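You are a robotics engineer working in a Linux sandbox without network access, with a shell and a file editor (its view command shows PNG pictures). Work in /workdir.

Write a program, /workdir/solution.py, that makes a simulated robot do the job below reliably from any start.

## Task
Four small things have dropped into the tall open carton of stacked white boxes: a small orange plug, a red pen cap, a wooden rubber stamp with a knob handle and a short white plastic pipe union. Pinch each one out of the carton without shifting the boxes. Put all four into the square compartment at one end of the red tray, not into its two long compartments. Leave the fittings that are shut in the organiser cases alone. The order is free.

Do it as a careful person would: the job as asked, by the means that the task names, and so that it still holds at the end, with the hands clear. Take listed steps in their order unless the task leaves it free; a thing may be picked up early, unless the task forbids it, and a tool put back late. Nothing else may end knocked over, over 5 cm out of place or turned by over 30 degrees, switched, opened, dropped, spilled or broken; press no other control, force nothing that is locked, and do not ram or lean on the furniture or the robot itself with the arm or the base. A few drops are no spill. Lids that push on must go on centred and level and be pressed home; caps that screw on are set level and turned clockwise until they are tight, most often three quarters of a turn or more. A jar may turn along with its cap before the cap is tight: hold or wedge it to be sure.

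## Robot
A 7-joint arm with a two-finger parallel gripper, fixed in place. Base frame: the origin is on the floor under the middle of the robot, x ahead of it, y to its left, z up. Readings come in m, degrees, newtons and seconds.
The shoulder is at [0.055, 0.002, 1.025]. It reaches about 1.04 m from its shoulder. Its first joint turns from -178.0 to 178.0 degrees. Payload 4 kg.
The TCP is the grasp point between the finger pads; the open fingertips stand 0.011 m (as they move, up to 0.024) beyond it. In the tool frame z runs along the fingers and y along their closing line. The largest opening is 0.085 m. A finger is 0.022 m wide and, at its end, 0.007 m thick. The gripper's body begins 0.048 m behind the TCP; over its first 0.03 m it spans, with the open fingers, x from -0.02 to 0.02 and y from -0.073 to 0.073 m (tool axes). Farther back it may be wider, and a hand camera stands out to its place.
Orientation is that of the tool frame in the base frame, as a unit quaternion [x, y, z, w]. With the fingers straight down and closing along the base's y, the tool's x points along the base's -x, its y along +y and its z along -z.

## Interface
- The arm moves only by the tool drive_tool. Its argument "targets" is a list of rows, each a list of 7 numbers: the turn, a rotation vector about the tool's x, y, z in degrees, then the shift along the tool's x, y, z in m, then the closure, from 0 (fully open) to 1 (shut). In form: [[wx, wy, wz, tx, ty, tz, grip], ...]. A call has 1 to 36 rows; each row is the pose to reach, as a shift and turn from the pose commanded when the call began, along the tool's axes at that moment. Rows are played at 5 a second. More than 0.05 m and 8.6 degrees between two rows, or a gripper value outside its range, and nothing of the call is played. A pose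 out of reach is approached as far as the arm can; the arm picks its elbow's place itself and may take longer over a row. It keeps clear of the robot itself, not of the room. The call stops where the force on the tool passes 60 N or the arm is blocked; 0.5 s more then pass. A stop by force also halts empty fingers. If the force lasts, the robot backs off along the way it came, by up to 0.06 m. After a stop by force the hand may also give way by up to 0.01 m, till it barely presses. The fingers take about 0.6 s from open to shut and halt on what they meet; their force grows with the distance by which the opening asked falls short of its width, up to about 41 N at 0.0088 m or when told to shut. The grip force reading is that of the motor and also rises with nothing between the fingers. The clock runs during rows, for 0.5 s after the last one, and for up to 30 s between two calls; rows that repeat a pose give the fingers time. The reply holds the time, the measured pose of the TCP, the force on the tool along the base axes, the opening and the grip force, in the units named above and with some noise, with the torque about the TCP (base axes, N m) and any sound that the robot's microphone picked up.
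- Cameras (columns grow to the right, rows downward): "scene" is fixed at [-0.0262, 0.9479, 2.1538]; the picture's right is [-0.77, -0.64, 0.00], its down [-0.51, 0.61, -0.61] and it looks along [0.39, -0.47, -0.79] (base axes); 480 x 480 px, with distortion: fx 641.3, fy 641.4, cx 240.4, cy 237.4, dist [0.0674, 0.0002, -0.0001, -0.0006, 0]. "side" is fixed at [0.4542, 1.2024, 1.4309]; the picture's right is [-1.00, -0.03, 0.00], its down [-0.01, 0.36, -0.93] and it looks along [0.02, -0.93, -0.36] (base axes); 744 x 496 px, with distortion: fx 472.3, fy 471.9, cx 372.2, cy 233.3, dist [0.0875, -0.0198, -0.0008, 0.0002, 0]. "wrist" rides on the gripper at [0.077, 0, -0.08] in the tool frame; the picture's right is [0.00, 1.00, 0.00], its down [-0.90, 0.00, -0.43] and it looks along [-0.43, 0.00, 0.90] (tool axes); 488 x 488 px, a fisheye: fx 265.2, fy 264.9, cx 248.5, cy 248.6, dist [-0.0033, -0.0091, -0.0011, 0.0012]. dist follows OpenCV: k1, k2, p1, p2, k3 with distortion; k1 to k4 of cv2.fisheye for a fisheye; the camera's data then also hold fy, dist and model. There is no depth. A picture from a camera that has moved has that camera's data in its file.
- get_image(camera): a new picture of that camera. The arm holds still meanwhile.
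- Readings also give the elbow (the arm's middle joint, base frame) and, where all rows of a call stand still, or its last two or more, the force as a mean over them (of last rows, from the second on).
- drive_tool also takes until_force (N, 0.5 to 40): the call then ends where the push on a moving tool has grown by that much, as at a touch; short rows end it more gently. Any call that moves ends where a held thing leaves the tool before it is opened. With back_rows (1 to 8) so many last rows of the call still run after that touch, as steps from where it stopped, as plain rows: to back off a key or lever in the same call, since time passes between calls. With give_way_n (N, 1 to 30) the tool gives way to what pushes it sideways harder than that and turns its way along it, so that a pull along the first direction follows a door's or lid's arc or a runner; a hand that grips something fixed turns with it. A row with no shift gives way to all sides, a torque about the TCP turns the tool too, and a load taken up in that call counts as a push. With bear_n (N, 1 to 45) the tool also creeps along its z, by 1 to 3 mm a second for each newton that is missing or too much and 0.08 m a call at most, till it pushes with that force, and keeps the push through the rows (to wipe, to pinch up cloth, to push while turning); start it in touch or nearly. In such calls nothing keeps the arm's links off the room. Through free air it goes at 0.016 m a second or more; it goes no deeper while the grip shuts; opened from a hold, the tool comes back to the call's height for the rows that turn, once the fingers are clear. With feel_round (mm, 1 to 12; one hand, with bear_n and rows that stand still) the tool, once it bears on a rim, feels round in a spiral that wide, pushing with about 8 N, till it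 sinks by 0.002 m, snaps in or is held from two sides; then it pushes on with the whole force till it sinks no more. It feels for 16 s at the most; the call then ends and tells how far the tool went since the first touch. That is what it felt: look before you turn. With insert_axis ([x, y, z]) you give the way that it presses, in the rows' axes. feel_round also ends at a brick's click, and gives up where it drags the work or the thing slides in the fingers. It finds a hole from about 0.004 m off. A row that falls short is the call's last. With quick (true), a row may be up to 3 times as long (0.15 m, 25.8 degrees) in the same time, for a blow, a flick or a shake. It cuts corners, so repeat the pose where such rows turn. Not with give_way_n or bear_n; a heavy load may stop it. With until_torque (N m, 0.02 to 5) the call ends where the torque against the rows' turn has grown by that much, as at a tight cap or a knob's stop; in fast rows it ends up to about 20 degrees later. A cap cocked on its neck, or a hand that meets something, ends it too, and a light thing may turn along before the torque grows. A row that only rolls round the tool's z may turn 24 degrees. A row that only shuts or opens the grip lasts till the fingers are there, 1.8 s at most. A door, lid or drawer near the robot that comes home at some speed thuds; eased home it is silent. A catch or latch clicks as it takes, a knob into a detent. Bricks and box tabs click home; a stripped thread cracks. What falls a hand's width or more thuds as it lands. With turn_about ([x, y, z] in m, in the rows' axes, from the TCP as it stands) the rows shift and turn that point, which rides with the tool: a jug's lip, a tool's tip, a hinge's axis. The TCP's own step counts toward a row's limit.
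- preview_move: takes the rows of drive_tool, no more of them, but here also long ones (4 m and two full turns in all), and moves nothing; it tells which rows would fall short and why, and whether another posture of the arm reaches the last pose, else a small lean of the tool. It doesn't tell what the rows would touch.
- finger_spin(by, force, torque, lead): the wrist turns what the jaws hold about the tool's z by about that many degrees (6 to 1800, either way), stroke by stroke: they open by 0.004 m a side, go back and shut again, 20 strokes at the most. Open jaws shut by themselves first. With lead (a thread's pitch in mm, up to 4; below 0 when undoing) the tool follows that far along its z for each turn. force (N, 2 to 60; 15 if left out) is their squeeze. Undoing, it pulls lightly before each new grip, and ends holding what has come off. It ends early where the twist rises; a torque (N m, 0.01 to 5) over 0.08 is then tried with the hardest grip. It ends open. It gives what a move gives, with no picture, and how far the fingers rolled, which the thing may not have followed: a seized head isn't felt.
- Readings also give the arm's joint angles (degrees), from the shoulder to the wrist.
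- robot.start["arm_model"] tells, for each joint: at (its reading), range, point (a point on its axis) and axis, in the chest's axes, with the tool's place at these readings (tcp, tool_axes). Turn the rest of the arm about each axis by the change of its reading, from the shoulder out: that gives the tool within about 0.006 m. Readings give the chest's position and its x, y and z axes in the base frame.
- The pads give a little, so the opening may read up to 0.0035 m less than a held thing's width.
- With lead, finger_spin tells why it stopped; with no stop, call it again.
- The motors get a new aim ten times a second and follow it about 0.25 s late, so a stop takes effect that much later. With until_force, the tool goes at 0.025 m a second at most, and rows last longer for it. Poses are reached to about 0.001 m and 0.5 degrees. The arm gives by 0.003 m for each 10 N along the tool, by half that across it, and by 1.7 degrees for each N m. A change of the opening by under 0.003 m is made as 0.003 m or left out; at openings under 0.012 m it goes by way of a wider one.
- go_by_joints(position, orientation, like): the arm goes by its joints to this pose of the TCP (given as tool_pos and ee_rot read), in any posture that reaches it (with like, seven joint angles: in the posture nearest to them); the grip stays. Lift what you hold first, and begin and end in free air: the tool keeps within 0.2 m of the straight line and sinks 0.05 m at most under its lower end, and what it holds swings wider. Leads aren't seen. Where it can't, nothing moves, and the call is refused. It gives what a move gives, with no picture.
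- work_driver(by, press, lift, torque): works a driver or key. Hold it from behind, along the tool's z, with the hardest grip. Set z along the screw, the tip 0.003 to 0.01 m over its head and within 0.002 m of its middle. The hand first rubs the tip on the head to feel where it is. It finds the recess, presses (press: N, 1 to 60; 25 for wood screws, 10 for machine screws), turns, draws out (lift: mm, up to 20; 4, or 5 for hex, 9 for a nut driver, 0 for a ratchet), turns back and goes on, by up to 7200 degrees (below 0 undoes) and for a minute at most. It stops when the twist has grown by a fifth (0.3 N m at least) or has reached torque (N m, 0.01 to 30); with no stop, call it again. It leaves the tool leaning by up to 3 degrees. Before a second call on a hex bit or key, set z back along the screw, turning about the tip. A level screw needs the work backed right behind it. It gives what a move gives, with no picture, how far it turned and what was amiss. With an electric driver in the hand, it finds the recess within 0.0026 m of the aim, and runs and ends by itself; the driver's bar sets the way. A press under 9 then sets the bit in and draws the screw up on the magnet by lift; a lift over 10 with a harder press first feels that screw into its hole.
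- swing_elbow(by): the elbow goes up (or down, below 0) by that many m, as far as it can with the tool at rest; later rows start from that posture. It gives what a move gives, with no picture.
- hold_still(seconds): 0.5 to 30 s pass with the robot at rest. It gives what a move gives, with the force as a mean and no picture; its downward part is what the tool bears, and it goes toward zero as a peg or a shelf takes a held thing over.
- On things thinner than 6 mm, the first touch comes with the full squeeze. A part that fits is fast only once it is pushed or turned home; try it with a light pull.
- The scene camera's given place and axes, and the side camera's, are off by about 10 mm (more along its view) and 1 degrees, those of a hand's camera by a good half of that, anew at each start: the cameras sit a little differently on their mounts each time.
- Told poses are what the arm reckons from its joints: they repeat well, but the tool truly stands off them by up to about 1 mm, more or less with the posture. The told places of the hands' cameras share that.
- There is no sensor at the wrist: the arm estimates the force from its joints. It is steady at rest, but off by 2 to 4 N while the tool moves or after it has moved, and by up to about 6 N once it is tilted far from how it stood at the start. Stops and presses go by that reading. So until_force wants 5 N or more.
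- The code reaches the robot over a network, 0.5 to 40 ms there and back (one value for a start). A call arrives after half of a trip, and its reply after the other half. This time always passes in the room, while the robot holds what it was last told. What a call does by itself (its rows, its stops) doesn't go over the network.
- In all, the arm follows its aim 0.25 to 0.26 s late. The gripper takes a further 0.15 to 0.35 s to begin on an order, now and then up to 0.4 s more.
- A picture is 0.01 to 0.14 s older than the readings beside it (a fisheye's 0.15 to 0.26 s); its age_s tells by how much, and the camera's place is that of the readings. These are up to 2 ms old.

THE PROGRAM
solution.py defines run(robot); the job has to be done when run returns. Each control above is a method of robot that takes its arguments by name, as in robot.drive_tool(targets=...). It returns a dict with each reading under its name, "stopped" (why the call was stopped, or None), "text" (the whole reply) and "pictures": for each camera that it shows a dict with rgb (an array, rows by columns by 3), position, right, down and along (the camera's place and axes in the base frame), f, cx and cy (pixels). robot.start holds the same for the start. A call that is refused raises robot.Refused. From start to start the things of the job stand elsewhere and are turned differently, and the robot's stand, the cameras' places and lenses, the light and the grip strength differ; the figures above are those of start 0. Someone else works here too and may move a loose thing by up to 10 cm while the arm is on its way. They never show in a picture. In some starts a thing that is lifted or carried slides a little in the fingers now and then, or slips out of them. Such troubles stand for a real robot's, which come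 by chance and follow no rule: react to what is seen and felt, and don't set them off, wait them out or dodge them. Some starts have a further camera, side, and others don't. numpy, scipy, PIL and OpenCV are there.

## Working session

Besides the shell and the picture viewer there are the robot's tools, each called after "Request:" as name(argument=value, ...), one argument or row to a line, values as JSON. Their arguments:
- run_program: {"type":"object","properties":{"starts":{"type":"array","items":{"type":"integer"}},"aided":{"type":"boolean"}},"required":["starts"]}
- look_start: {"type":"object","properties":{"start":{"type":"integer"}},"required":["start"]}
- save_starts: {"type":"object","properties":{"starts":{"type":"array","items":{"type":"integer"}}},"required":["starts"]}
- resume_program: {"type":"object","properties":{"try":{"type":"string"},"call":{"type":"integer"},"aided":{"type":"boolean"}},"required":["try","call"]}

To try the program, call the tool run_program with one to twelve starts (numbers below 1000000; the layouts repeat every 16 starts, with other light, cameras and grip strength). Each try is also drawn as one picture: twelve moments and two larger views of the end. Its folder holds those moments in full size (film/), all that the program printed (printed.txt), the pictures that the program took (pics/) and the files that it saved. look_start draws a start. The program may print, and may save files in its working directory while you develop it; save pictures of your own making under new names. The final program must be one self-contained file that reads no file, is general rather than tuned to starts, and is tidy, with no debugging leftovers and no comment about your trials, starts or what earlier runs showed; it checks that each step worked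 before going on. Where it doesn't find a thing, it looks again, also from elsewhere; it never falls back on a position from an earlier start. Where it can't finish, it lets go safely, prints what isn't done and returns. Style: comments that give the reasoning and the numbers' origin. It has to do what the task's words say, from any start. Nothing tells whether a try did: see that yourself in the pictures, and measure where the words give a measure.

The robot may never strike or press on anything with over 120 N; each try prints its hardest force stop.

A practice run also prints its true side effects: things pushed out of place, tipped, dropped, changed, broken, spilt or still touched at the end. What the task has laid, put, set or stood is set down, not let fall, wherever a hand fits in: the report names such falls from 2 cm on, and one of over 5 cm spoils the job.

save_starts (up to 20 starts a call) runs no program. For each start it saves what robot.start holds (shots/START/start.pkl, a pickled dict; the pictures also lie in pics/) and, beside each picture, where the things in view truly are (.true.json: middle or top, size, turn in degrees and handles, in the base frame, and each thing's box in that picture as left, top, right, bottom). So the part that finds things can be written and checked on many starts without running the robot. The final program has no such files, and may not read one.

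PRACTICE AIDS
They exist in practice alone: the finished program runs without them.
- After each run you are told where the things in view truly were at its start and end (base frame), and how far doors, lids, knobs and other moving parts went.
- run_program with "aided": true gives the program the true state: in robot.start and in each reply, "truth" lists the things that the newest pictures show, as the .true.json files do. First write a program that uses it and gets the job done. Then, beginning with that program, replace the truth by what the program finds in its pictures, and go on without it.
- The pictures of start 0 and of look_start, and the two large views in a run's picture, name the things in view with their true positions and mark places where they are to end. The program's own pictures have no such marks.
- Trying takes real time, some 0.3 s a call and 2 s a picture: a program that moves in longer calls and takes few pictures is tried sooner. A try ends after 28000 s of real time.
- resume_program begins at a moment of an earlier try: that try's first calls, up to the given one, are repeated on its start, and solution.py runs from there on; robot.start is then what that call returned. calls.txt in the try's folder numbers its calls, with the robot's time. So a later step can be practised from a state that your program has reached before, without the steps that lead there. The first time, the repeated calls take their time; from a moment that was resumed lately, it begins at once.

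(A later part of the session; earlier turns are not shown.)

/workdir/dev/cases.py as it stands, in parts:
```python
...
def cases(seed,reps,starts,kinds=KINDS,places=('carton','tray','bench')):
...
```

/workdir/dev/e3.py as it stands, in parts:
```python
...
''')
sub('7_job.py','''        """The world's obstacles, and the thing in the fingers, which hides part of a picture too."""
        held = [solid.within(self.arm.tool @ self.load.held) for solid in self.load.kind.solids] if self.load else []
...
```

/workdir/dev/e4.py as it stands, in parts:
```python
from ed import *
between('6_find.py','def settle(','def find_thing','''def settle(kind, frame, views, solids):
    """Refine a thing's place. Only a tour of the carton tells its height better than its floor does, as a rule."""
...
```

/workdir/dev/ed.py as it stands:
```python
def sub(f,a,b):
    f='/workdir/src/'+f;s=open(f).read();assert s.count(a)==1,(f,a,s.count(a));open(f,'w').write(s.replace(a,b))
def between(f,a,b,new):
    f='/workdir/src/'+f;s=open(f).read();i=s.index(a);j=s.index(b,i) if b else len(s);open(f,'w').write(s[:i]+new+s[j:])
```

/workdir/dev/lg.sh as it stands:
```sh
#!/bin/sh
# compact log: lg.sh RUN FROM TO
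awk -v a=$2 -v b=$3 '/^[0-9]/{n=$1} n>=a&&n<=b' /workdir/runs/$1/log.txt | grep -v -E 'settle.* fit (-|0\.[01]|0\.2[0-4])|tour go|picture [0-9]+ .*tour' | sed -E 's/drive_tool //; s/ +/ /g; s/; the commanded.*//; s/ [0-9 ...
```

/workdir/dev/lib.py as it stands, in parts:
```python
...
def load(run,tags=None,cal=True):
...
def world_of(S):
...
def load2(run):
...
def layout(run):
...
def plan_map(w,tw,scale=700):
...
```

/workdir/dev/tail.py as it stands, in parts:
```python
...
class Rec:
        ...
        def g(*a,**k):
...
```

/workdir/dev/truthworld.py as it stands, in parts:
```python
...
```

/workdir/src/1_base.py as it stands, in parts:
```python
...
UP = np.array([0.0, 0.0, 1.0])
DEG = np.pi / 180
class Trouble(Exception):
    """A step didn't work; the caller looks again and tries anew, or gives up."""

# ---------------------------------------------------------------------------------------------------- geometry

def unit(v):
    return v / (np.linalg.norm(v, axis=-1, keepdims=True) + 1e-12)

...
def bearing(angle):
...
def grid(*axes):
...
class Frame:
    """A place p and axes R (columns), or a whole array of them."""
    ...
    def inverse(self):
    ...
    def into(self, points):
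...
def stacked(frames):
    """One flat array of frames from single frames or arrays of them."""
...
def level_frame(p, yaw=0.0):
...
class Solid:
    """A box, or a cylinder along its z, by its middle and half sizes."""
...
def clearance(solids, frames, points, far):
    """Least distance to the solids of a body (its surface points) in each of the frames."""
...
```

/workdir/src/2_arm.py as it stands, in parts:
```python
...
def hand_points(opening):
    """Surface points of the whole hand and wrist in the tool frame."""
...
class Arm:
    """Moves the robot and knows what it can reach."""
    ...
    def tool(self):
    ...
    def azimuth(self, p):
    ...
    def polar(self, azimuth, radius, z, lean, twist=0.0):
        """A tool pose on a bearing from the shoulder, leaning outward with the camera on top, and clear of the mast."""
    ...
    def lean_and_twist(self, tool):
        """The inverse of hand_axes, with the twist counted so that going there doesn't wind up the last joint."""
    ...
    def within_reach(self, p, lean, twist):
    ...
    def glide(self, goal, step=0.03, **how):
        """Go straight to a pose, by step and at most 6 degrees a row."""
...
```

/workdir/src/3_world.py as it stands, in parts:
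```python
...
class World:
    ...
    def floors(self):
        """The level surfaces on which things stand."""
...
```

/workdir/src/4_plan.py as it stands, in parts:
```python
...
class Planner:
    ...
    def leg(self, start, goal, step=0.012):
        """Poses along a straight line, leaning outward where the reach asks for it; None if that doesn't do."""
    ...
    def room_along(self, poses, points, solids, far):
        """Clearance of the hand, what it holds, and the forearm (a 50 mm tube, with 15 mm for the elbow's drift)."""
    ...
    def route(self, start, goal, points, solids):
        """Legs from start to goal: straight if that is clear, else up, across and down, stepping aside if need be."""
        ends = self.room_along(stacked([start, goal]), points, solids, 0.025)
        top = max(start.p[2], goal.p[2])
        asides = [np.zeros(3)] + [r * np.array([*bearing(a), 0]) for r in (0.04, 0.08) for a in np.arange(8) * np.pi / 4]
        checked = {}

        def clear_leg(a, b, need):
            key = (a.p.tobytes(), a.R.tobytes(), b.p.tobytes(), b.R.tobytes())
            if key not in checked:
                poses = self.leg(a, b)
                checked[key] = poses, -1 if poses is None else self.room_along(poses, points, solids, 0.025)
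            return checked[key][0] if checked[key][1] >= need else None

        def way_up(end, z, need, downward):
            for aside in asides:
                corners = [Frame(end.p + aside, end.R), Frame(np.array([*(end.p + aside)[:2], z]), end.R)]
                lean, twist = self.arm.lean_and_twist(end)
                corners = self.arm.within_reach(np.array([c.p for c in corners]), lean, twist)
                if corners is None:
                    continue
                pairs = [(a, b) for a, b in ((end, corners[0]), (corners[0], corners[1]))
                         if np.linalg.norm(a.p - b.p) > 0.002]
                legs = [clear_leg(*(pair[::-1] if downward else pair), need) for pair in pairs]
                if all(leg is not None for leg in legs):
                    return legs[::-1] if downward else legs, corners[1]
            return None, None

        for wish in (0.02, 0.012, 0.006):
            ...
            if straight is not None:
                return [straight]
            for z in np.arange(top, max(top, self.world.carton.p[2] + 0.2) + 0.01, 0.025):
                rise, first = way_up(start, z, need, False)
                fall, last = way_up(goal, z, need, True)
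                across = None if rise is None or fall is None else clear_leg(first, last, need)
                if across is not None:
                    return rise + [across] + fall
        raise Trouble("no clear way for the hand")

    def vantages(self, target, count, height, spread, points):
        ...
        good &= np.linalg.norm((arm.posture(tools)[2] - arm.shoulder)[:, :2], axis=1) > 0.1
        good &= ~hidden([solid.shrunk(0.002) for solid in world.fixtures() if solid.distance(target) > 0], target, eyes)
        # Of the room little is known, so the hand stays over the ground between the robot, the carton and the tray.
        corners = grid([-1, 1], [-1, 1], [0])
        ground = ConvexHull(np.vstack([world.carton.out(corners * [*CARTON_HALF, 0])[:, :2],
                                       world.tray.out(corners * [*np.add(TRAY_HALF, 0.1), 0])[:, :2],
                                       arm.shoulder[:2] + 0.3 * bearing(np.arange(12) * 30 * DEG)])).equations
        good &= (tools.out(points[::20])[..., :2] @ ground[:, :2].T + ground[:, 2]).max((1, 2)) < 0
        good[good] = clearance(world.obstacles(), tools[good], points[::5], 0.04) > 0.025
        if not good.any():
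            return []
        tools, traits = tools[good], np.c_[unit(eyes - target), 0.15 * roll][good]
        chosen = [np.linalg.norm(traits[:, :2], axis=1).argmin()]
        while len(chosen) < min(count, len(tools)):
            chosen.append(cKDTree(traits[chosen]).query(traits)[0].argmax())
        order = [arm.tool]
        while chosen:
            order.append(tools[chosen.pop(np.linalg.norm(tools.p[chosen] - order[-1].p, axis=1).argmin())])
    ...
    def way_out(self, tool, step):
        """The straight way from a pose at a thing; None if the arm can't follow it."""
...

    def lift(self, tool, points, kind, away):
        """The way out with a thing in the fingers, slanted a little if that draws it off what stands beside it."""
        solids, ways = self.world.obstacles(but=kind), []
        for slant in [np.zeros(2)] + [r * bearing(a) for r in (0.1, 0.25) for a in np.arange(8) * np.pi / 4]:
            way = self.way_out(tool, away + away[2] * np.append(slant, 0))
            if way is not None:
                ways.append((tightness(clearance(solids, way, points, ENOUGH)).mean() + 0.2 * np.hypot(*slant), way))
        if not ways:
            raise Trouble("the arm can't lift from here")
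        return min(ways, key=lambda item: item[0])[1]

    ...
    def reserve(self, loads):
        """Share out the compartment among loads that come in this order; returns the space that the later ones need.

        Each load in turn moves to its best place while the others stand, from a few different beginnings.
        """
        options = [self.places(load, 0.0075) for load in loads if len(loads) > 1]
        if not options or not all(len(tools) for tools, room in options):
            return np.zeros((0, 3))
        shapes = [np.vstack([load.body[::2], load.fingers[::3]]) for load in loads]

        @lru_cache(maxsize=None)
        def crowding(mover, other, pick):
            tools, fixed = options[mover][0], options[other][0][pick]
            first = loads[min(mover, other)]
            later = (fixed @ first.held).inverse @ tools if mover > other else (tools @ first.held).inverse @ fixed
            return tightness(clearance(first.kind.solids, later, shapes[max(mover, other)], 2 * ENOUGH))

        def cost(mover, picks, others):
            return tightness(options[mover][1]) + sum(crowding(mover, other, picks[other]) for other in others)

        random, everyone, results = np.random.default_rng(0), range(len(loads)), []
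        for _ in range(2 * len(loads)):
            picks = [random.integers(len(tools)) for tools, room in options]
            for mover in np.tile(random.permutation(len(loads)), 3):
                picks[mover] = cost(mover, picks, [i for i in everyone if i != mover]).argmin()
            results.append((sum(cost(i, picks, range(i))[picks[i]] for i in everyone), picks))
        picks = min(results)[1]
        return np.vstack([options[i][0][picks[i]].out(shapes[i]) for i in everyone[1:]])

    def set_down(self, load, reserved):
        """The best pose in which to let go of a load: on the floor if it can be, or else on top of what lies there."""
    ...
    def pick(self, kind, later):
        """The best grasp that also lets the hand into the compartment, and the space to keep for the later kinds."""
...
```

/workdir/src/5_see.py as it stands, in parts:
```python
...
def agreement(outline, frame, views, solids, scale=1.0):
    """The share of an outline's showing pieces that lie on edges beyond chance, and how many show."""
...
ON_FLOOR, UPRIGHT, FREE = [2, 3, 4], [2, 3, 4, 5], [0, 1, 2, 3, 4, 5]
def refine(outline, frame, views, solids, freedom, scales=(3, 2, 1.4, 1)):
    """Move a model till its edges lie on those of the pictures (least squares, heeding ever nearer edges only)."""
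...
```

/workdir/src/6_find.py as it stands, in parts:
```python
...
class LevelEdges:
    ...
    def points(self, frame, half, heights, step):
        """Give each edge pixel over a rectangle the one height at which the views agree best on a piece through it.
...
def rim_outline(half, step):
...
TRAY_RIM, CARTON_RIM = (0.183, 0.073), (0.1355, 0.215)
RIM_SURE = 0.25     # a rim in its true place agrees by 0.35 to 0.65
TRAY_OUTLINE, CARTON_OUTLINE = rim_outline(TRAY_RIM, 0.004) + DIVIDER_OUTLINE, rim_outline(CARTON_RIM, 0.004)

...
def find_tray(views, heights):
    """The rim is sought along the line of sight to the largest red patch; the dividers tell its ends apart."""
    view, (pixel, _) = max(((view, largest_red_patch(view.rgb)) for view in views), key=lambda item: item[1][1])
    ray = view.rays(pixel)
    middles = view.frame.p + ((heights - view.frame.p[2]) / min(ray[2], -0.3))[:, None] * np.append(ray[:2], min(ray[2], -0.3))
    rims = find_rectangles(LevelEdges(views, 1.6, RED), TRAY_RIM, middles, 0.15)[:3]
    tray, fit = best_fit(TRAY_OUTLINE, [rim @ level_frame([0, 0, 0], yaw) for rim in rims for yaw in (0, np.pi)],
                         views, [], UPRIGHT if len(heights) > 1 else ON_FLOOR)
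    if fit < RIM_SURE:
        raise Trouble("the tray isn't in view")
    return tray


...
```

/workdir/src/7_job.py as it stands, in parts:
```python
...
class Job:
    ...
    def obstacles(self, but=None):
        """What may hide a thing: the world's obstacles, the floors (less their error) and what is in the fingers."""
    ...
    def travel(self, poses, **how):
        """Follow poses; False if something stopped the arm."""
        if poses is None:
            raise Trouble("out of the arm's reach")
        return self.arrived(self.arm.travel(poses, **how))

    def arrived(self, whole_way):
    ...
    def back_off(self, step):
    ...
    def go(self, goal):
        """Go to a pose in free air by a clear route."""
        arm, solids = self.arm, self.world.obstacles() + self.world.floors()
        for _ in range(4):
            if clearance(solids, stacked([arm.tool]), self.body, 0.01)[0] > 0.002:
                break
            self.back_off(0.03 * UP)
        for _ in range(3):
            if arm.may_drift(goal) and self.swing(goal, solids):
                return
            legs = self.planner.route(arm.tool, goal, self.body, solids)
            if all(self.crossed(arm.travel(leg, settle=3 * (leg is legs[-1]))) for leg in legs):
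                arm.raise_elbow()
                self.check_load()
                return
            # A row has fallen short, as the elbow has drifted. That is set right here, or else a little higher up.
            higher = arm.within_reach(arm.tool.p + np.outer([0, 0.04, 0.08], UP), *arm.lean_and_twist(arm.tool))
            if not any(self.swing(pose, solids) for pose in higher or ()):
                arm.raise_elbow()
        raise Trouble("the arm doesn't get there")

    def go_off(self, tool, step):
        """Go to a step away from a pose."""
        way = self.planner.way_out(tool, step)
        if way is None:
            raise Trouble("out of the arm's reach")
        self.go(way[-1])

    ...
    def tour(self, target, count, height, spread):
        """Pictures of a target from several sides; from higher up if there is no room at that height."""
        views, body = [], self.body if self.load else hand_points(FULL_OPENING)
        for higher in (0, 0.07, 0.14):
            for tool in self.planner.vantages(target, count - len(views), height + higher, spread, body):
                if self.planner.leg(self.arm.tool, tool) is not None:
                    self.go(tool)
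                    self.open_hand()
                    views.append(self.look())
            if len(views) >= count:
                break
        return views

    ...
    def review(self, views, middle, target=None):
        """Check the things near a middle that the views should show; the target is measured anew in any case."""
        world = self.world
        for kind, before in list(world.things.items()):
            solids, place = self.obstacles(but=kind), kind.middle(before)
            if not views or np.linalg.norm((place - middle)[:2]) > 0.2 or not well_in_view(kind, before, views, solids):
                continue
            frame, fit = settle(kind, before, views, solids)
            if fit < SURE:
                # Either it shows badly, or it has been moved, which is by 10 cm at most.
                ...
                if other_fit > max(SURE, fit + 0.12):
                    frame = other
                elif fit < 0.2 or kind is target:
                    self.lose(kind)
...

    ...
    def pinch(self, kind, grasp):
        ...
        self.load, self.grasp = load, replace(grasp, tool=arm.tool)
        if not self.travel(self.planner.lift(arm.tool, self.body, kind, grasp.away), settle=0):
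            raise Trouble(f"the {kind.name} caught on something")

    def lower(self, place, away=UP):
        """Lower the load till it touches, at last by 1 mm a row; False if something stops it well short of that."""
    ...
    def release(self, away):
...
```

```bash
cd /workdir && cat > dev/t4.py <<'E'
from lib import *
import sys
DB=rim_outline((0.1333,0.2123),.008)+rim_outline((0.139,0.218),.008)
rng=np.random.default_rng(0)
for run in sys.argv[1:]:
    D,V=load2(run);w=world_of(D['world']);tw=layout(run)
    cv=[v for v in V.values() if 'inspect' in v.tag][:12];sw=[v for v in V.values() if 'sweep' in v.tag][:7]
    out=run
    for vs in (sw,cv):
      for O in (CARTON_OUTLINE,DB):
        f=refine(O,w.carton,vs,[],ON_FLOOR,(4,3,2,1.4,1));f2=refine(O,f,vs,[],UPRIGHT,(1.4,1));e=tw.carton.inverse@f2
        bad=[agreement(O,refine(O,w.carton@level_frame([*rng.uniform(.04,.2)*bearing(rng.uniform(0,7)),0],rng.uniform(-1,1)),vs,[],ON_FLOOR),vs,[])[0] for _ in range(3)]
        out+=' | %s %.2f bad %.2f'%((e.p*1000).round(1),agreement(O,f,vs,[])[0],max(bad))
    print(out)
E
cd dev; python t4.py 009_start{28,29,30,31,34,36} 008_start{12,13,15,18,20}
```

```text
009_start28 | [-1.7  1.1  0.5] 0.50 bad 0.11 | [ 0.  -2.4  0.2] 0.36 bad 0.12 | [-3.   1.5 -1. ] 0.35 bad 0.05 | [-0.2 -1.1 -0.5] 0.29 bad 0.07
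009_start29 | [-1.7  3.7 -1.7] 0.48 bad 0.07 | [ 0.1  0.7 -1.8] 0.35 bad 0.09 | [-2.6  4.2 -2.5] 0.36 bad 0.07 | [ 0.1  1.6 -2.1] 0.28 bad 0.05
009_start30 | [-1.9 -4.5  1.8] 0.37 bad 0.14 | [-1.  -1.  -0.3] 0.28 bad 0.09 | [-0.7 -1.4  2.1] 0.27 bad 0.06 | [-0.5 -0.2 -0. ] 0.24 bad 0.06
009_start31 | [-1.8  3.3 -0. ] 0.39 bad 0.09 | [-3.   0.9 -0.9] 0.31 bad 0.07 | [0.3 2.7 1.7] 0.30 bad 0.06 | [-2.5  1.1 -1.6] 0.20 bad 0.05
009_start34 | [2.1 1.4 4. ] 0.40 bad 0.11 | [-1.7 -0.6 -1.2] 0.32 bad 0.11 | [1.5 1.5 2.5] 0.37 bad 0.06 | [ 0.6 -0.4  0.8] 0.19 bad 0.07
009_start36 | [-4.4  2.4 -0.2] 0.46 bad 0.16 | [-2.5 -0.4 -0.3] 0.34 bad 0.09 | [-4.3  3.  -0.2] 0.32 bad 0.05 | [-2.2  0.3 -0.7] 0.28 bad 0.07
008_start12 | [1.1 0.4 2.6] 0.40 bad 0.09 | [-2.9 -2.2 -0.1] 0.29 bad 0.10 | [0.6 1.  2.6] 0.30 bad 0.06 | [-2.1 -1.4  0.2] 0.21 bad 0.05
008_start13 | [-1.   2.7  1.9] 0.41 bad 0.17 | [-4.7  0.1 -0.1] 0.29 bad 0.08 | [-0.3  2.6  3.4] 0.34 bad 0.06 | [-3.7  0.5  1.7] 0.23 bad 0.05
008_start15 | [-0.9 -3.5  3.5] 0.44 bad 0.12 | [-6.  -0.7  0.1] 0.30 bad 0.07 | [-1.5 -1.5  3.4] 0.33 bad 0.09 | [-5.1 -0.4  0.5] 0.20 bad 0.06
008_start18 | [2.2 0.9 2.2] 0.36 bad 0.11 | [-2.6 -0.7 -3.3] 0.28 bad 0.08 | [1.1 2.1 0.5] 0.33 bad 0.17 | [-0.  -0.1 -1.6] 0.20 bad 0.05
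008_start20 | [ 1.1 -5.7  0.5] 0.46 bad 0.10 | [-3.5 -2.5 -2.3] 0.30 bad 0.08 | [0.8 0.4 0.5] 0.32 bad 0.06 | [-2.6 -2.4 -1.8] 0.18 bad 0.05
```

```bash
cd /workdir && for r in runs/006* runs/007_start{17,19,23,24,25} runs/008* runs/009*; do echo $r $(grep -A1 -E "picture .*deliver$" $r/log.txt | grep best_fit | awk '{print $(NF-1)}' | tr '\n' ' '); done; echo; grep -h -E "settle .* 1v" runs/009*/log.txt | awk '{print $2,$3,$(NF-1)}' | sed 's/red pen/red/' | awk '$3<0.36' | sort | uniq -c | tr '\n' ';'
```

```text
runs/006_start0 0.46 0.52 0.40
runs/006_start10 0.45 0.49 0.53 0.61
runs/006_start11 0.46 0.58 0.51 0.59
runs/006_start5 0.47 0.50 0.54 0.64
runs/007_start17 0.49 0.50 0.49 0.58
runs/007_start19 0.49 0.57 0.52 0.60
runs/007_start23 0.49 0.49 0.63 0.58
runs/007_start24 0.47 0.50 0.43 0.59
runs/007_start25 0.61 0.47 0.50 0.56
runs/008_start12 0.60
runs/008_start13 0.47 0.61
runs/008_start14 0.46 0.34
runs/008_start15 0.62 0.53 0.62
runs/008_start18 0.45 0.57 0.44
runs/008_start20 0.49 0.59 0.51 0.65
runs/009_start28 0.55 0.47 0.56 0.53
runs/009_start29 0.50 0.46 0.47 0.35
runs/009_start30 0.46 0.46 0.49 0.61
runs/009_start31 0.51 0.54 0.55 0.60
runs/009_start34 0.46 0.43 0.57 0.57
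runs/009_start36 0.56 0.47 0.53 0.61

      3 orange plug 0.32;      1 orange plug 0.33;      1 orange plug 0.34;      3 orange plug 0.35;      4 pipe union 0.00;      1 pipe union 0.06;      1 pipe union 0.07;      1 pipe union 0.09;      1 pipe union 0.10;      1 pipe union 0.35;      1 red 0.34;      1 red 0.36;      2 red 0.40;      2 red 0.44;      1 red 0.45;      2 red 0.46;      3 red 0.47;      3 red 0.48;      2 red 0.49;      4 red 0.50;      2 red 0.51;      5 red 0.52;      3 red 0.53;      1 red 0.54;      1 red 0.59;      1 red 0.61;      1 rubber stamp 0.31;      1 rubber stamp 0.34;
```

```bash
cd /workdir && cat dev/lying.py; cat dev/cases.py | head -60; cat dev/plantest.py
```

```text
from cases import *
import collections
res=collections.defaultdict(list);ims={};t0=time.time();worst=0
for s,k,place,ri,pl in cases(int(sys.argv[1]),int(sys.argv[2]),list(map(int,sys.argv[3:]))):
    w=pl.world
    if s not in ims:w0=layout(f'start{s}');ims[s]=plan_map(w0,w0)
    t=time.time();r=''
    for tag,kw in(('',{}),('l',dict(loose=True)),('o',dict(loose=True,over=.024))):
        if r=='G' and tag=='o':break
        try:g,_=pl.pick(k,[],**kw);r=tag+f'{float(g.room)*1000:.0f}';break
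        except Trouble as e:r='G' if 'grasp' in str(e) else 'R'
    res[k.name,place].append(r);worst=max(worst,time.time()-t)
    for q in w.carton.into(w.things[k].out(k.points)):ims[s][int((.3-q[1])*700),int((.4+q[0])*700)]={'G':(0,0,255),'R':(255,0,255)}.get(r,(0,255,0))
for k in res:print(k,*res[k])
print(time.time()-t0,worst);sheet([im[250:] for im in ims.values()],4,f'w{sys.argv[3]}.png')
from lib import *
def cases(seed,reps,starts,kinds=KINDS,places=('carton','tray','bench')):
  for s in starts:
    class R:start=pickle.load(open(f'../shots/{s}/start.pkl','rb'))
    arm=Arm(R)
    for n,k in enumerate(KINDS):
      for pi,place in enumerate(('carton','tray','bench')):
        if k not in kinds or place not in places:continue
        for rep in range(reps):
            rng=np.random.default_rng([seed,s,n,pi,rep])
            w=layout(f'start{s}');pl=Planner(arm,w)
            for j,o in enumerate(KINDS[:n]):w.things[o]=w.tray@level_frame([*[(.105,.005),(.155,.045),(.13,-.045)][j],TRAY_FLOOR])
            del w.things[k];sp=w.spots((w.carton.p+w.tray.p)/2,.4);c=w.carton.into(sp);t=w.tray.into(sp)
            sp=sp[dict(carton=(sp[:,2]>1.1)&(sp[:,2]<1.16)&(c[:,1]<.03),tray=(np.abs(t[:,:2])<TRAY_HALF).all(1)&(t[:,0]<.06)&(sp[:,2]>.884),bench=(sp[:,2]<.883)&(c[:,0]<.14)&(c[:,0]>-.2)&(c[:,1]<-.25)&(c[:,1]>-.58))[place]]
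            for _ in range(9999):
                ri=rng.integers(len(k.rests)) if k is PLUG else 1+(k is STAMP and rng.random()<.15)
                f=level_frame(sp[rng.integers(len(sp))],rng.uniform(0,7))@k.rests[ri]
                if distance_to(w.obstacles(),f.out(k.points),.01).min()>0:break
            w.things[k]=f
            yield s,k,place,ri,pl
import sys,pickle,json,time,glob,os
os.environ['OMP_NUM_THREADS']=os.environ['OPENBLAS_NUM_THREADS']='1'
for f in ['../src/1_base.py','../src/2_arm.py','../src/3_world.py','../src/4_plan.py','truthworld.py']: exec(compile(open(f).read(),f,'exec'))
np.set_printoptions(precision=3,suppress=True,linewidth=200)
class R:pass
order=[KINDS[int(c)] for c in sys.argv[1]]
for s in map(int,sys.argv[2:]):
    r=R();r.start=pickle.load(open(f'../shots/{s}/start.pkl','rb'));arm=Arm(r)
    w=true_world([t for f in glob.glob(f'../shots/{s}/pics/*.true.json') for t in json.load(open(f))['things']]);pl=Planner(arm,w)
    out=f'{s:2d}';t=time.time()
    for n,k in enumerate(order):
        try:
            g,res=pl.pick(k,order[n+1:]);load=g.load;p=pl.set_down(load,res)
            w.things[k]=p.tool@load.held;L=lambda m:'%d/%d/%.1f'%(round(np.linalg.norm(arm.lean_and_twist(m.tool)[0])/DEG),round(wrap(arm.lean_and_twist(m.tool)[1]-arm.azimuth(m.tool.p))/DEG),float(m.room)*1000)
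            out+=f' | {k.name[-4:]} {L(g):>11} {L(p):>12} {w.in_square(k):d}'
        except Trouble as e:out+=f' | {e}'
    print(out,'%.0fs'%(time.time()-t),flush=True)
```

```bash
cd /workdir/dev && cat > e5.py <<'E'
from ed import *
sub('6_find.py','''RIM_SURE = 0.25     # a rim in its true place agrees by 0.35 to 0.65
''','''# In its true place the tray's outline agrees by 0.4 to 0.65, and the carton's soft rim by 0.3 to 0.5; elsewhere by 0.15.
TRAY_SURE, CARTON_SURE = 0.3, 0.2
''')
sub('6_find.py','''    if fit < RIM_SURE:
        raise Trouble("the tray''','''    if fit < TRAY_SURE:
        raise Trouble("the tray''')
sub('6_find.py','''    if fit < RIM_SURE:
        raise Trouble("the carton''','''    if fit < CARTON_SURE:
        raise Trouble("the carton''')
sub('7_job.py','if fit < RIM_SURE:','if fit < TRAY_SURE:')
sub('7_job.py','elif fit < 0.2 or kind is target:','elif fit < 0.2:')
E
python e5.py; cat > lying.py <<'E'
from cases import *
import collections
res=collections.defaultdict(list);ims={};t0=time.time();worst=0
for s,k,place,ri,pl in cases(int(sys.argv[1]),int(sys.argv[2]),list(map(int,sys.argv[4:])),places=sys.argv[3].split(',')):
    w=pl.world;arm=pl.arm
    if s not in ims:w0=layout(f'start{s}');ims[s]=plan_map(w0,w0)
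    t=time.time();r=''
    try:
        r='G';g,_=pl.pick(k,[]);hand=hand_points(g.opening);hover=pl.way_out(g.tool,g.away)[-1]
        r='W';top=arm.polar(arm.azimuth(w.tray.p),.5,1.3,25*DEG);pl.route(top,hover,hand,w.obstacles()+w.floors())
        r='O';del w.things[k];body=np.vstack([hand_points(round(g.load.width,3)),g.load.body]);up=pl.lift(g.tool,body,k,g.away)[-1]
        over=pl.way_out(pl.set_down(g.load,[]).tool,.137*UP)[-1];pl.route(up,over,body,w.obstacles()+w.floors());r=f'{float(g.room)*1000:.0f}'
    except Trouble as e:r='R' if 'no room' in str(e) else r
    res[k.name,place].append(r);worst=max(worst,time.time()-t)
for k in res:print(k,*res[k])
print(time.time()-t0,worst)
E
(timeout 550 python lying.py 1 3 bench,tray 0 2 4 > a.txt 2>&1 &  timeout 550 python lying.py 1 3 bench,tray 5 7 14 > b.txt 2>&1; wait); cat a.txt b.txt
```

```text
('orange plug', 'tray') G 4 G 1 7 2 G G G
('orange plug', 'bench') G 9 G 9 W 9 G 8 1
('red pen cap', 'tray') G G G 4 4 G G G G
('red pen cap', 'bench') 9 G 3 W 5 6 G G W
('rubber stamp', 'tray') G G 9 G 9 9 G 9 3
('rubber stamp', 'bench') 9 9 9 5 7 5 W G G
('pipe union', 'tray') 9 G 5 5 5 7 G G G
('pipe union', 'bench') G 9 9 1 G 3 G 9 G
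150.95775055885315 23.52225613594055
('orange plug', 'tray') G G 2 2 6 2 7 8 2
('orange plug', 'bench') 9 6 7 O 7 8 6 5 9
('red pen cap', 'tray') 1 G G G 8 7 7 5 G
('red pen cap', 'bench') 7 6 9 4 4 G W G 5
('rubber stamp', 'tray') 4 3 9 7 9 G 7 7 9
('rubber stamp', 'bench') 9 O G O 9 9 O 6 6
('pipe union', 'tray') G G 5 3 G 5 G G 5
('pipe union', 'bench') O 9 7 9 9 O G 9 9
266.2986044883728 28.16950798034668
```

```bash
cd /workdir/dev && cat > t5.py <<'E'
from cases import *
out=[]
for s,k,place,ri,pl in cases(1,3,list(map(int,sys.argv[2:])),places=['bench']):
    w=pl.world;arm=pl.arm
    try:
        g,_=pl.pick(k,[]);hand=hand_points(g.opening);hover=pl.way_out(g.tool,g.away)[-1]
    except Trouble: continue
    top=arm.polar(arm.azimuth(w.tray.p),.5,1.3,25*DEG);jobs=[(top,hover,hand,w.obstacles()+w.floors())]
    del w.things[k];body=np.vstack([hand_points(round(g.load.width,3)),g.load.body]);up=pl.lift(g.tool,body,k,g.away)[-1]
    over=pl.way_out(pl.set_down(g.load,[]).tool,.137*UP)[-1];jobs.append((up,over,body,w.obstacles()+w.floors()))
    for j in jobs:
        try:pl.route(*j)
        except Trouble:
            F=lambda f:(f.p,f.R);out.append((s,k.name,F(j[0]),F(j[1]),j[2],[(F(x.frame),x.half,x.round) for x in j[3]]))
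            print(s,k.name,'in' if j is jobs[0] else 'out',w.carton.into(g.tool.p),'room',g.room,'ends',[pl.room_along(stacked([e]),j[2],j[3],.025) for e in j[:2]],np.degrees(np.r_[arm.lean_and_twist(g.tool)]),g.away,flush=True)
pickle.dump(out,open(f'routes{sys.argv[1]}.pkl','wb'))
E
(timeout 550 python t5.py a 0 2 4 > a.txt 2>&1 &  timeout 550 python t5.py b 5 7 14 > b.txt 2>&1; wait); cat a.txt b.txt
```

```text
2 orange plug in [-0.1526 -0.333  -0.2781] room 0.0055923606 ends [np.float32(0.025), np.float32(0.0069650933)] [ 3.8471 -5.8481 70.9454] [-0.0061  0.0093  0.0453]
2 red pen cap in [-0.1884 -0.3224 -0.2783] room 0.0017653843 ends [np.float32(0.025), np.float32(0.0024310276)] [  6.9953   0.2571 -43.2402] [0.     0.     0.0325]
2 red pen cap out [-0.1884 -0.3224 -0.2783] room 0.0017653843 ends [np.float32(0.00024170429), np.float32(0.025)] [  6.9953   0.2571 -43.2402] [0.     0.     0.0325]
4 red pen cap in [ 0.1027 -0.3071 -0.2787] room 0.002340246 ends [np.float32(0.025), np.float32(0.0050228685)] [ 18.1097  -5.7478 162.0396] [-0.0108  0.0034  0.0329]
4 rubber stamp in [-0.0326 -0.2991 -0.2757] room 0.0010409753 ends [np.float32(0.025), np.float32(0.00431883)] [ 18.9989  -0.2032 205.9045] [-0.0289  0.0003  0.0419]
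4 rubber stamp out [-0.0326 -0.2991 -0.2757] room 0.0010409753 ends [np.float32(0.008411497), np.float32(0.025)] [ 18.9989  -0.2032 205.9045] [-0.0289  0.0003  0.0419]
5 rubber stamp out [ 0.0701 -0.3214 -0.2826] room 0.0021569156 ends [np.float32(0.0059306356), np.float32(0.025)] [  10.3415    7.8774 -151.1462] [-0.009  -0.0068  0.0488]
5 pipe union out [-0.0574 -0.3313 -0.2742] room 0.008941536 ends [np.float32(0.008941536), np.float32(0.025)] [   1.6361   12.8966 -130.0774] [-0.0016 -0.0127  0.0556]
7 orange plug out [-0.0432 -0.2617 -0.2763] room 0.0013648486 ends [np.float32(0.0043746587), np.float32(0.025)] [ 37.       0.0265 168.041 ] [-0.0251 -0.      0.0333]
7 rubber stamp out [-0.0209 -0.3223 -0.2764] room 0.0085434755 ends [np.float32(0.011945116), np.float32(0.025)] [   2.9079   12.6706 -138.1321] [-0.0044 -0.0192  0.0426]
7 pipe union out [-0.0685 -0.3298 -0.2723] room 0.007004195 ends [np.float32(0.012533884), np.float32(0.025)] [  -4.3599   18.493  -139.5011] [ 0.0042 -0.018   0.0537]
14 red pen cap in [ 0.0191 -0.3544 -0.2792] room 0.005136087 ends [np.float32(0.025), np.float32(0.005136087)] [ -6.1824   3.283  136.2849] [0.     0.     0.0334]
14 red pen cap out [ 0.0191 -0.3544 -0.2792] room 0.005136087 ends [np.float32(0.0055885613), np.float32(0.025)] [ -6.1824   3.283  136.2849] [0.     0.     0.0334]
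14 rubber stamp out [ 0.0217 -0.3151 -0.2777] room 0.0062217787 ends [np.float32(-0.003714773), np.float32(0.025)] [  9.5796  -8.7881 119.1314] [-0.0149  0.0137  0.0439]
```

```bash
cd /workdir/dev && cat > e6.py <<'E'
from ed import *
sub('4_plan.py','''        asides = [np.zeros(3)] + [r * np.array([*bearing(a), 0]) for r in (0.04, 0.08) for a in np.arange(8) * np.pi / 4]
''','''        asides = [np.zeros(3)] + [np.append(r * bearing(a), rise) for r, rise, a in
                                  grid([0.02, 0.04, 0.08], [0, 0.04, 0.08], np.arange(12) * 30 * DEG)]
''')
sub('4_plan.py','''            for aside in asides:
                corners = [Frame(end.p + aside, end.R), Frame(np.array([*(end.p + aside)[:2], z]), end.R)]
                lean, twist = self.arm.lean_and_twist(end)
                corners = self.arm.within_reach(np.array([c.p for c in corners]), lean, twist)
                if corners is None:
                    continue
                pairs = [(a, b) for a, b in ((end, corners[0]), (corners[0], corners[1]))
                         if np.linalg.norm(a.p - b.p) > 0.002]
                legs = [clear_leg(*(pair[::-1] if downward else pair), need) for pair in pairs]
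                if all(leg is not None for leg in legs):
                    return legs[::-1] if downward else legs, corners[1]
            return None, None
''','''            for x, y, knee in end.p + asides:
                corners = self.arm.within_reach(np.array([[x, y, knee], [x, y, z]]), *self.arm.lean_and_twist(end))
                if corners is None or knee > z:
                    continue
                pairs = [(b, a) if downward else (a, b) for a, b in ((end, corners[0]), (corners[0], corners[1]))
                         if np.linalg.norm(a.p - b.p) > 0.002]
                if all(clear_leg(a, b, need) for a, b in pairs):
                    return [clear_leg(a, b, need) for a, b in (pairs[::-1] if downward else pairs)], corners[1]
            return None, None
''')
E
python e6.py; cat > t6.py <<'E'
from lib import *
for f in 'ab':
  for s,name,a,b,pts,so in pickle.load(open(f'routes{f}.pkl','rb')):
    class R:start=pickle.load(open(f'../shots/{s}/start.pkl','rb'))
    pl=Planner(Arm(R),layout(f'start{s}'));so=[Solid(Frame(*f),h,r) for f,h,r in so];t=time.time()
    try:L=pl.route(Frame(*a),Frame(*b),pts,so);r='ok %d legs room %.1f'%(len(L),1000*min(pl.room_along(l,pts,so,.02) for l in L))
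    except Trouble:r='--'
    print(s,name,r,'%.1fs'%(time.time()-t),flush=True)
E
timeout 570 python t6.py
```

```text
2 orange plug ok 3 legs room 6.2 0.0s
2 red pen cap ok 3 legs room 1.6 0.1s
2 red pen cap ok 3 legs room 2.8 0.1s
4 red pen cap ok 3 legs room 4.3 0.1s
4 rubber stamp -- 1.1s
4 rubber stamp -- 2.5s
5 rubber stamp ok 3 legs room 7.3 0.4s
5 pipe union ok 3 legs room 11.4 0.3s
7 orange plug -- 2.4s
7 rubber stamp ok 3 legs room 14.0 0.4s
7 pipe union ok 3 legs room 15.1 0.4s
14 red pen cap -- 1.2s
14 red pen cap -- 2.3s
14 rubber stamp -- 2.4s
```

```bash
cd /workdir/dev && cat > e7.py <<'E'
from ed import *
sub('1_base.py','''

# ---------------------------------------------------------------------------------------------------- geometry''','''

class NoWay(Trouble):
    """The arm can't get to a pose."""


# ---------------------------------------------------------------------------------------------------- geometry''')
sub('4_plan.py','raise Trouble("no clear way for the hand")','raise NoWay("no clear way for the hand")')
sub('4_plan.py','''        good[good] = clearance(world.obstacles(), tools[good], points[::5], 0.04) > 0.025
''','''        good[good] = clearance(world.obstacles(), tools[good], points, 0.03) > 0.025
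''')
sub('7_job.py','''raise Trouble("the arm doesn't get there")''','''raise NoWay("the arm falls short of its pose")''')
sub('7_job.py','''        if poses is None:
            raise Trouble("out of the arm's reach")''','''        if poses is None:
            raise NoWay("out of the arm's reach")''')
sub('7_job.py','''        if way is None:
            raise Trouble("out of the arm's reach")''','''        if way is None:
            raise NoWay("out of the arm's reach")''')
sub('4_plan.py','''raise Trouble("the arm can't lift from here")''','''raise NoWay("the arm can't lift from here")''')
sub('7_job.py','''            if clearance(solids, stacked([arm.tool]), self.body, 0.01)[0] > 0.002:
                break
            self.back_off(0.03 * UP)
''','''            if clearance(solids, stacked([arm.tool]), self.body, 0.01)[0] > 0.001:
                break
            self.travel(self.planner.lift(arm.tool, self.body, 0.02 * UP))
''')
sub('7_job.py','self.planner.lift(arm.tool, self.body, kind, grasp.away)','self.planner.lift(arm.tool, self.body, grasp.away)')
sub('4_plan.py','''    def lift(self, tool, points, kind, away):
        """The way out with a thing in the fingers, slanted a little if that draws it off what stands beside it."""
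        solids, ways = self.world.obstacles(but=kind), []''','''    def lift(self, tool, points, away):
        """The way out for the hand and its load, slanted a little if that draws them off what stands beside them."""
        solids, ways = self.world.obstacles(), []''')
sub('7_job.py','''                if self.planner.leg(self.arm.tool, tool) is not None:
                    self.go(tool)''','''                with suppress(NoWay):
                    self.go(tool)''')
E
python e7.py; sed -i 's/pl.lift(g.tool,body,k,g.away)/pl.lift(g.tool,body,g.away)/' lying.py t5.py; cd ..; for r in runs/009*; do echo $r pick $(grep -E " pick " $r/log.txt | sed -E 's/.*room ([0-9.]+).*/\1/' | tr '\n' ' ') set $(grep "set_down" $r/log.txt | sed -E 's/.*room ([0-9.]+).*/\1/' | awk 'NR%2==0' | tr '\n' ' '); done; grep -h "lower.*22 5\|lower.* 5 t" runs/009*/log.txt | sed -E 's/.*t [0-9.]+ (\[[^]]*\]) F (\[[^]]*\]).*(row [0-9]+|\] *$).*/\1 \2 \3/' | head -30
```

```text
runs/009_start28 pick 9.0 9.0 9.0 9.0 set 7.8 9.0 9.0 9.0
runs/009_start29 pick 9.0 9.0 9.0 9.0 set 7.2 9.0 6.3 2.8
runs/009_start30 pick 9.0 9.0 9.0 9.0 set 6.9 9.0 9.0 8.7
runs/009_start31 pick 9.0 9.0 9.0 9.0 9.0 set 7.8 9.0 9.0 8.4
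runs/009_start34 pick 9.0 9.0 9.0 9.0 set 4.2 6.8 6.3 7.1
runs/009_start36 pick 9.0 9.0 9.0 9.0 set 7.4 8.9 6.0 4.3
[0.5634, 0.1189, 0.9207] [-2.2, 0.9, 1.8] row 16
[0.6149, 0.1195, 0.9323] [-1.8, 1.3, 1.5] row 15
[0.6018, 0.0855, 0.9637] [-2.2, 1.0, -0.5] row 16
[0.5957, 0.1475, 0.9746] [-1.0, 4.1, 4.2] row 7
[0.4858, 0.6546, 0.9151] [-0.2, 1.3, -0.3] row 21
[0.4909, 0.622, 0.9291] [1.0, 1.1, 0.2] row 20
[0.516, 0.611, 0.9622] [0.6, 1.4, 1.5] row 17
[0.4604, 0.6207, 0.9636] [0.8, 2.4, 1.5] row 18
[0.2768, 0.4439, 0.9184] [-1.3, 2.4, 0.6] row 18
[0.3158, 0.4836, 0.9316] [-0.2, 1.9, 1.8] row 14
[0.2823, 0.4972, 0.9641] [-1.1, 3.3, 0.5] row 15
[0.3173, 0.4499, 0.9656] [-1.1, 1.1, 0.6] row 17
[0.3539, 0.5892, 0.9211] [0.7, 1.3, 4.3] row 14
[0.3245, 0.566, 0.9314] [-0.6, -0.8, 2.0] row 14
[0.3166, 0.6049, 0.9624] [0.5, -2.3, 2.6] row 16
[0.3558, 0.5501, 0.9649] [0.3, 0.0, 3.1] row 17
[0.7954, 0.1484, 0.9162] [0.4, 0.0, 1.4] row 19
[0.7677, 0.1605, 0.9322] [-1.3, -0.2, 0.3] row 18
[0.745, 0.1816, 0.9635] [-0.7, 0.4, 0.4] row 17
[0.7494, 0.1319, 0.9653] [-1.1, 0.3, 2.8] row 17
[0.315, 0.5601, 0.9212] [-0.4, -0.4, 1.3] row 18
[0.354, 0.5808, 0.931] [0.3, -0.2, -0.3] row 19
[0.3194, 0.6031, 0.9631] [-0.1, 0.3, -0.4] row 17
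[0.3512, 0.5505, 0.964] [0.3, 1.0, 1.3] row 17
```

```bash
cd /workdir && dev/lg.sh 009_start28 112 150 190 | grep -v "picture"; grep -E "pick|1v|##|find_thing" runs/009_start31/log.txt | tail -22 | cut -c1-130
```

```text
112 deliver go 5 t 217.4 [0.6022, 0.086, 1.0709] F [2.4, 1.9, -0.4] w 0.0275 31.1 q [19, 36, 14, 51, -2, 95, -109] 
113 deliver lower 4 10 t 221.8 [0.6017, 0.086, 0.9747] F [-0.6, 0.4, -0.5] w 0.0275 30.8 q [20, 38, 14, 67, -2, 79, -109] 
114 deliver lower 22 5 t 225.4 [0.6018, 0.0855, 0.9637] F [-2.2, 1.0, -0.5] w 0.0275 30.8 q [19, 38, 14, 68, -2, 77, -109] stopped in row 16: the force on the tool changed by as much as was 
115 deliver release 5 t 227.3 [0.6018, 0.0855, 0.9637] F [-2.3, 0.8, -0.8] w 0.0373 0.1 q [19, 38, 14, 68, -2, 77, -109] 
116 deliver release back_off 8 t 229.5 [0.6015, 0.0858, 1.0709] F [-0.3, 1.6, -0.2] w 0.0373 0.1 q [19, 36, 15, 52, -2, 95, -108] 
 settle orange plug 1v [0.5654 0.1191 0.895 ] up 1.00 moved 3.5 fit 0.48
 settle red pen cap 1v [0.6163 0.1216 0.908 ] up 1.00 moved 2.1 fit 0.59
 settle rubber stamp 1v [0.6007 0.0838 0.9258] up 1.00 moved 0.8 fit 0.52
 pick pipe union lean 34 twist 10 room 9.0 w 0.038 span 0.038 away [0. 0. 0.0461]
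118 close_in go 10 t 232.6 [0.6021, 0.0865, 1.3024] F [-1.9, 2.9, 0.6] w 0.0373 0.0 q [17, 30, 16, 20, -3, 112, -108] 
119 close_in go 19 t 237.0 [0.7198, -0.3006, 1.3033] F [-0.7, 3.8, 2.3] w 0.0373 0.1 q [-28, 39, 2, 16, -10, 84, 12] 
120 close_in go 4 t 238.3 [0.7193, -0.3005, 1.2782] F [-1.6, 3.0, 1.6] w 0.0373 0.1 q [-28, 40, 2, 17, -10, 85, 12] 
121 close_in 5 t 240.4 [0.7193, -0.3005, 1.2782] F [-1.7, 2.9, 1.3] w 0.054 0.1 q [-28, 40, 2, 17, -10, 85, 12] 
 settle pipe union 1v [ 0.7252 -0.3022 1.1928] up 1.00 moved 0.5 fit 0.62
123 close_in 5 8 t 243.6 [0.719, -0.3007, 1.2315] F [-1.1, 3.3, 2.3] w 0.054 0.1 q [-27, 41, 2, 22, -9, 84, 13] 
 settle pipe union 1v [ 0.7252 -0.3023 1.1928] up 1.00 moved 0.1 fit 0.54
125 pinch 5 t 245.8 [0.7189, -0.3007, 1.2317] F [-1.2, 3.3, 2.0] w 0.038 38.3 q [-27, 41, 2, 22, -9, 84, 13] 
126 pinch 2 t 246.8 [0.7192, -0.301, 1.2772] F [-1.6, 2.8, -0.4] w 0.0376 37.2 q [-28, 40, 2, 18, -10, 84, 12] 
 set_down lean 34 twist 61 room 9.0 [0.5951 0.1478 0.9652] merit -0.2 up 1.00
127 deliver go 1 t 248.6 [0.7191, -0.3015, 1.3013] F [-1.2, 1.9, 2.0] w 0.0376 36.6 q [-28, 38, 2, 17, -9, 83, 12] 
128 deliver go 17 t 253.3 [0.5959, 0.1481, 1.3048] F [-1.1, 3.1, 0.4] w 0.0367 34.9 q [-7, 34, -20, 21, -22, 110, 58] 
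129 deliver go 12 t 256.2 [0.5948, 0.1484, 1.1029] F [0.2, 2.2, 1.5] w 0.0367 35.1 q [-15, 28, -22, 72, -23, 73, 78] 
 best_fit [0.7092 0.1199 0.9698] 0.53
 set_down lean 34 twist 61 room 9.0 [0.5951 0.1478 0.9652] merit -0.2 up 1.00
131 deliver go 5 t 258.1 [0.5947, 0.1481, 1.0722] F [-2.3, 1.4, 2.3] w 0.0367 35.1 q [-16, 28, -22, 76, -24, 69, 80] 
132 deliver lower 4 10 t 262.4 [0.5955, 0.1478, 0.9776] F [-0.8, 3.2, 1.6] w 0.0367 35.0 q [-17, 34, -23, 86, -25, 55, 88] 
133 deliver lower 23 5 t 264.3 [0.5957, 0.1475, 0.9746] F [-1.0, 4.1, 4.2] w 0.0367 34.3 q [-17, 34, -23, 87, -25, 54, 88] stopped in row 7: the force on the tool changed by as much as was a
134 deliver release 5 t 266.2 [0.5958, 0.1475, 0.9746] F [-1.1, 3.8, 3.9] w 0.0468 0.0 q [-17, 34, -23, 87, -25, 54, 88] 
135 deliver release back_off 8 t 268.3 [0.5954, 0.1479, 1.0821] F [-1.0, 2.9, 2.1] w 0.0468 0.0 q [-16, 28, -23, 75, -24, 70, 80] 
 settle orange plug 1v [0.5658 0.1189 0.895 ] up 1.00 moved 3.9 fit 0.43
 settle red pen cap 1v [0.617 0.1219 0.908 ] up 1.00 moved 2.5 fit 0.47
 settle rubber stamp 1v [0.6008 0.0826 0.9258] up 1.00 moved 1.7 fit 0.42
 settle pipe union 1v [0.5987 0.158 0.9357] up 1.00 moved 4.1 fit 0.40
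138 tour open_hand 5 t 275.1 [0.5481, 0.1401, 1.1298] F [-0.5, 1.1, 0.3] w 0.0851 0.1 q [28, 14, 2, 80, 18, 70, -49] 
 settle orange plug 3v [0.5637 0.1184 0.895 ] up 1.00 moved 1.9 fit 0.42
 settle red pen cap 3v [0.6171 0.1221 0.908 ] up 1.00 moved 2.7 fit 0.57
 settle rubber stamp 3v [0.6008 0.0833 0.9258] up 1.00 moved 1.1 fit 0.48
 settle pipe union 3v [0.5978 0.1577 0.9261] up 1.00 moved 10.2 fit 0.66
## All four things are in the square compartment.
real 517 cpu 42 MB 430
      settle orange plug 1v [0.3558 0.5909 0.8949] up 1.00 moved 2.2 fit 0.43 0.2s
      settle red pen cap 1v [0.3256 0.5694 0.9073] up 1.00 moved 1.2 fit 0.34 0.1s
      settle rubber stamp 1v [0.3152 0.6062 0.9248] up 1.00 moved 1.2 fit 0.51 0.0s
      pick pipe union lean 37 twist 0 room 9.0 w 0.038 span 0.038 away [0.     0.     0.0465] 0.2s
      settle pipe union 1v [0.6998 0.4023 1.1922] up 1.00 moved 3.0 fit 0.00 0.2s
      settle pipe union 1v [0.6332 0.4023 1.1926] up 1.00 moved 1.5 fit 0.39 0.1s
      settle pipe union 1v [0.7799 0.3184 1.1926] up 1.00 moved 2.8 fit 0.07 0.0s
      settle pipe union 1v [0.6398 0.483  1.1926] up 1.00 moved 1.8 fit 0.10 0.0s
      settle pipe union 1v [0.77   0.3302 1.1926] up 1.00 moved 2.5 fit 0.06 0.0s
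      settle pipe union 1v [0.7212 0.4072 1.1748] up 0.00 moved 0.6 fit 0.00 0.0s
      settle pipe union 1v [0.7821 0.3443 1.1748] up 0.00 moved 4.6 fit 0.00 0.0s
      settle pipe union 1v [0.6357 0.5013 1.1748] up 0.00 moved 5.8 fit 0.00 0.0s
      settle pipe union 1v [0.7573 0.3184 1.1748] up 0.00 moved 1.4 fit 0.09 0.0s
      find_thing pipe union 0.39 0.7s
      pick pipe union lean 31 twist 0 room 9.0 w 0.038 span 0.038 away [0.     0.     0.0458] 0.3s
      settle pipe union 1v [0.6333 0.4017 1.1926] up 1.00 moved 0.6 fit 0.52 0.2s
      settle pipe union 1v [0.6331 0.4018 1.1926] up 1.00 moved 0.3 fit 0.35 0.2s
      settle orange plug 1v [0.3547 0.5908 0.8949] up 1.00 moved 1.5 fit 0.32 0.2s
      settle red pen cap 1v [0.3253 0.5693 0.9073] up 1.00 moved 1.2 fit 0.48 0.0s
      settle rubber stamp 1v [0.314  0.607  0.9248] up 1.00 moved 0.9 fit 0.44 0.1s
      settle pipe union 1v [0.3625 0.5465 0.9256] up 1.00 moved 1.5 fit 0.54 0.0s
## All four things are in the square compartment.
```

```bash
cd /workdir/dev && cat > e8.py <<'E'
from ed import *
between('7_job.py','    def lower(self, place','    def release(','''    def lower(self, place, away=UP):
        """Lower the load till it touches, at last by 1 mm a row; False if something stops it well short of that."""
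        arm, near = self.arm, Frame(place.p + 0.012 * unit(away), place.R)
        self.travel(self.planner.leg(arm.tool, near, 0.008), until_force=10, settle=0)
        if arm.tool.p[2] > near.p[2] + 0.003:
            return False
        # The force reading wanders by nearly as much as a touch adds, so an early stop has to come twice to count.
        for _ in range(2):
            self.arrived(arm.glide(Frame(place.p - 0.01 * UP, place.R), step=0.001, until_force=5, settle=0))
            if arm.tool.p[2] < place.p[2] + 0.004:
                break
        return True

''')
E
python e8.py; (python plantest.py 0123 13 2 4 10 > a.txt 2>&1 ); sed -i 's/for _ in range(2 \* len(loads)):/for _ in range(5 * len(loads)):/' ../src/4_plan.py; python plantest.py 0123 13 2 4 10 > b.txt 2>&1; cat a.txt b.txt
```

```text
13 | plug    22/0/9.0   22/-39/7.6 1 |  cap    13/0/9.0     13/0/9.0 1 | tamp    19/0/9.0    19/20/5.0 1 | nion    34/0/9.0   34/-50/1.8 1 3s
 2 | plug    16/0/9.0    16/-1/5.1 1 |  cap     7/0/9.0    7/-21/6.8 1 | tamp     7/0/9.0     7/-7/7.9 1 | nion   34/30/9.0    34/64/8.0 1 4s
 4 | plug    28/0/9.0   13/141/7.6 1 |  cap    13/0/9.0   13/-45/8.8 1 | tamp  13/-30/9.0   13/-79/6.9 1 | nion   40/10/9.0    40/31/7.0 1 7s
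10 | plug    22/0/9.0    7/-26/8.2 1 |  cap    13/0/9.0   13/-17/9.0 1 | tamp     7/0/9.0     7/45/8.4 1 | nion   34/10/9.0  34/-124/8.4 1 6s
13 | plug    22/0/9.0   22/-39/7.6 1 |  cap    13/0/9.0     13/0/9.0 1 | tamp    19/0/9.0    19/20/5.0 1 | nion    34/0/9.0   34/-50/1.8 1 3s
 2 | plug    13/0/9.0   13/-30/4.5 1 |  cap     7/0/9.0    7/-11/9.0 1 | tamp     7/0/9.0    7/-57/8.1 1 | nion   34/30/9.0    34/64/7.7 1 5s
 4 | plug    28/0/9.0   13/-19/7.1 1 |  cap    13/0/9.0   13/-25/7.5 1 | tamp    13/0/9.0   13/-84/6.4 1 | nion   40/10/9.0   40/-94/6.2 1 8s
10 | plug    22/0/9.0    7/-28/8.4 1 |  cap    13/0/9.0   13/-25/9.0 1 | tamp     7/0/9.0     7/63/8.5 1 | nion   34/10/9.0    34/50/9.0 1 11s
```

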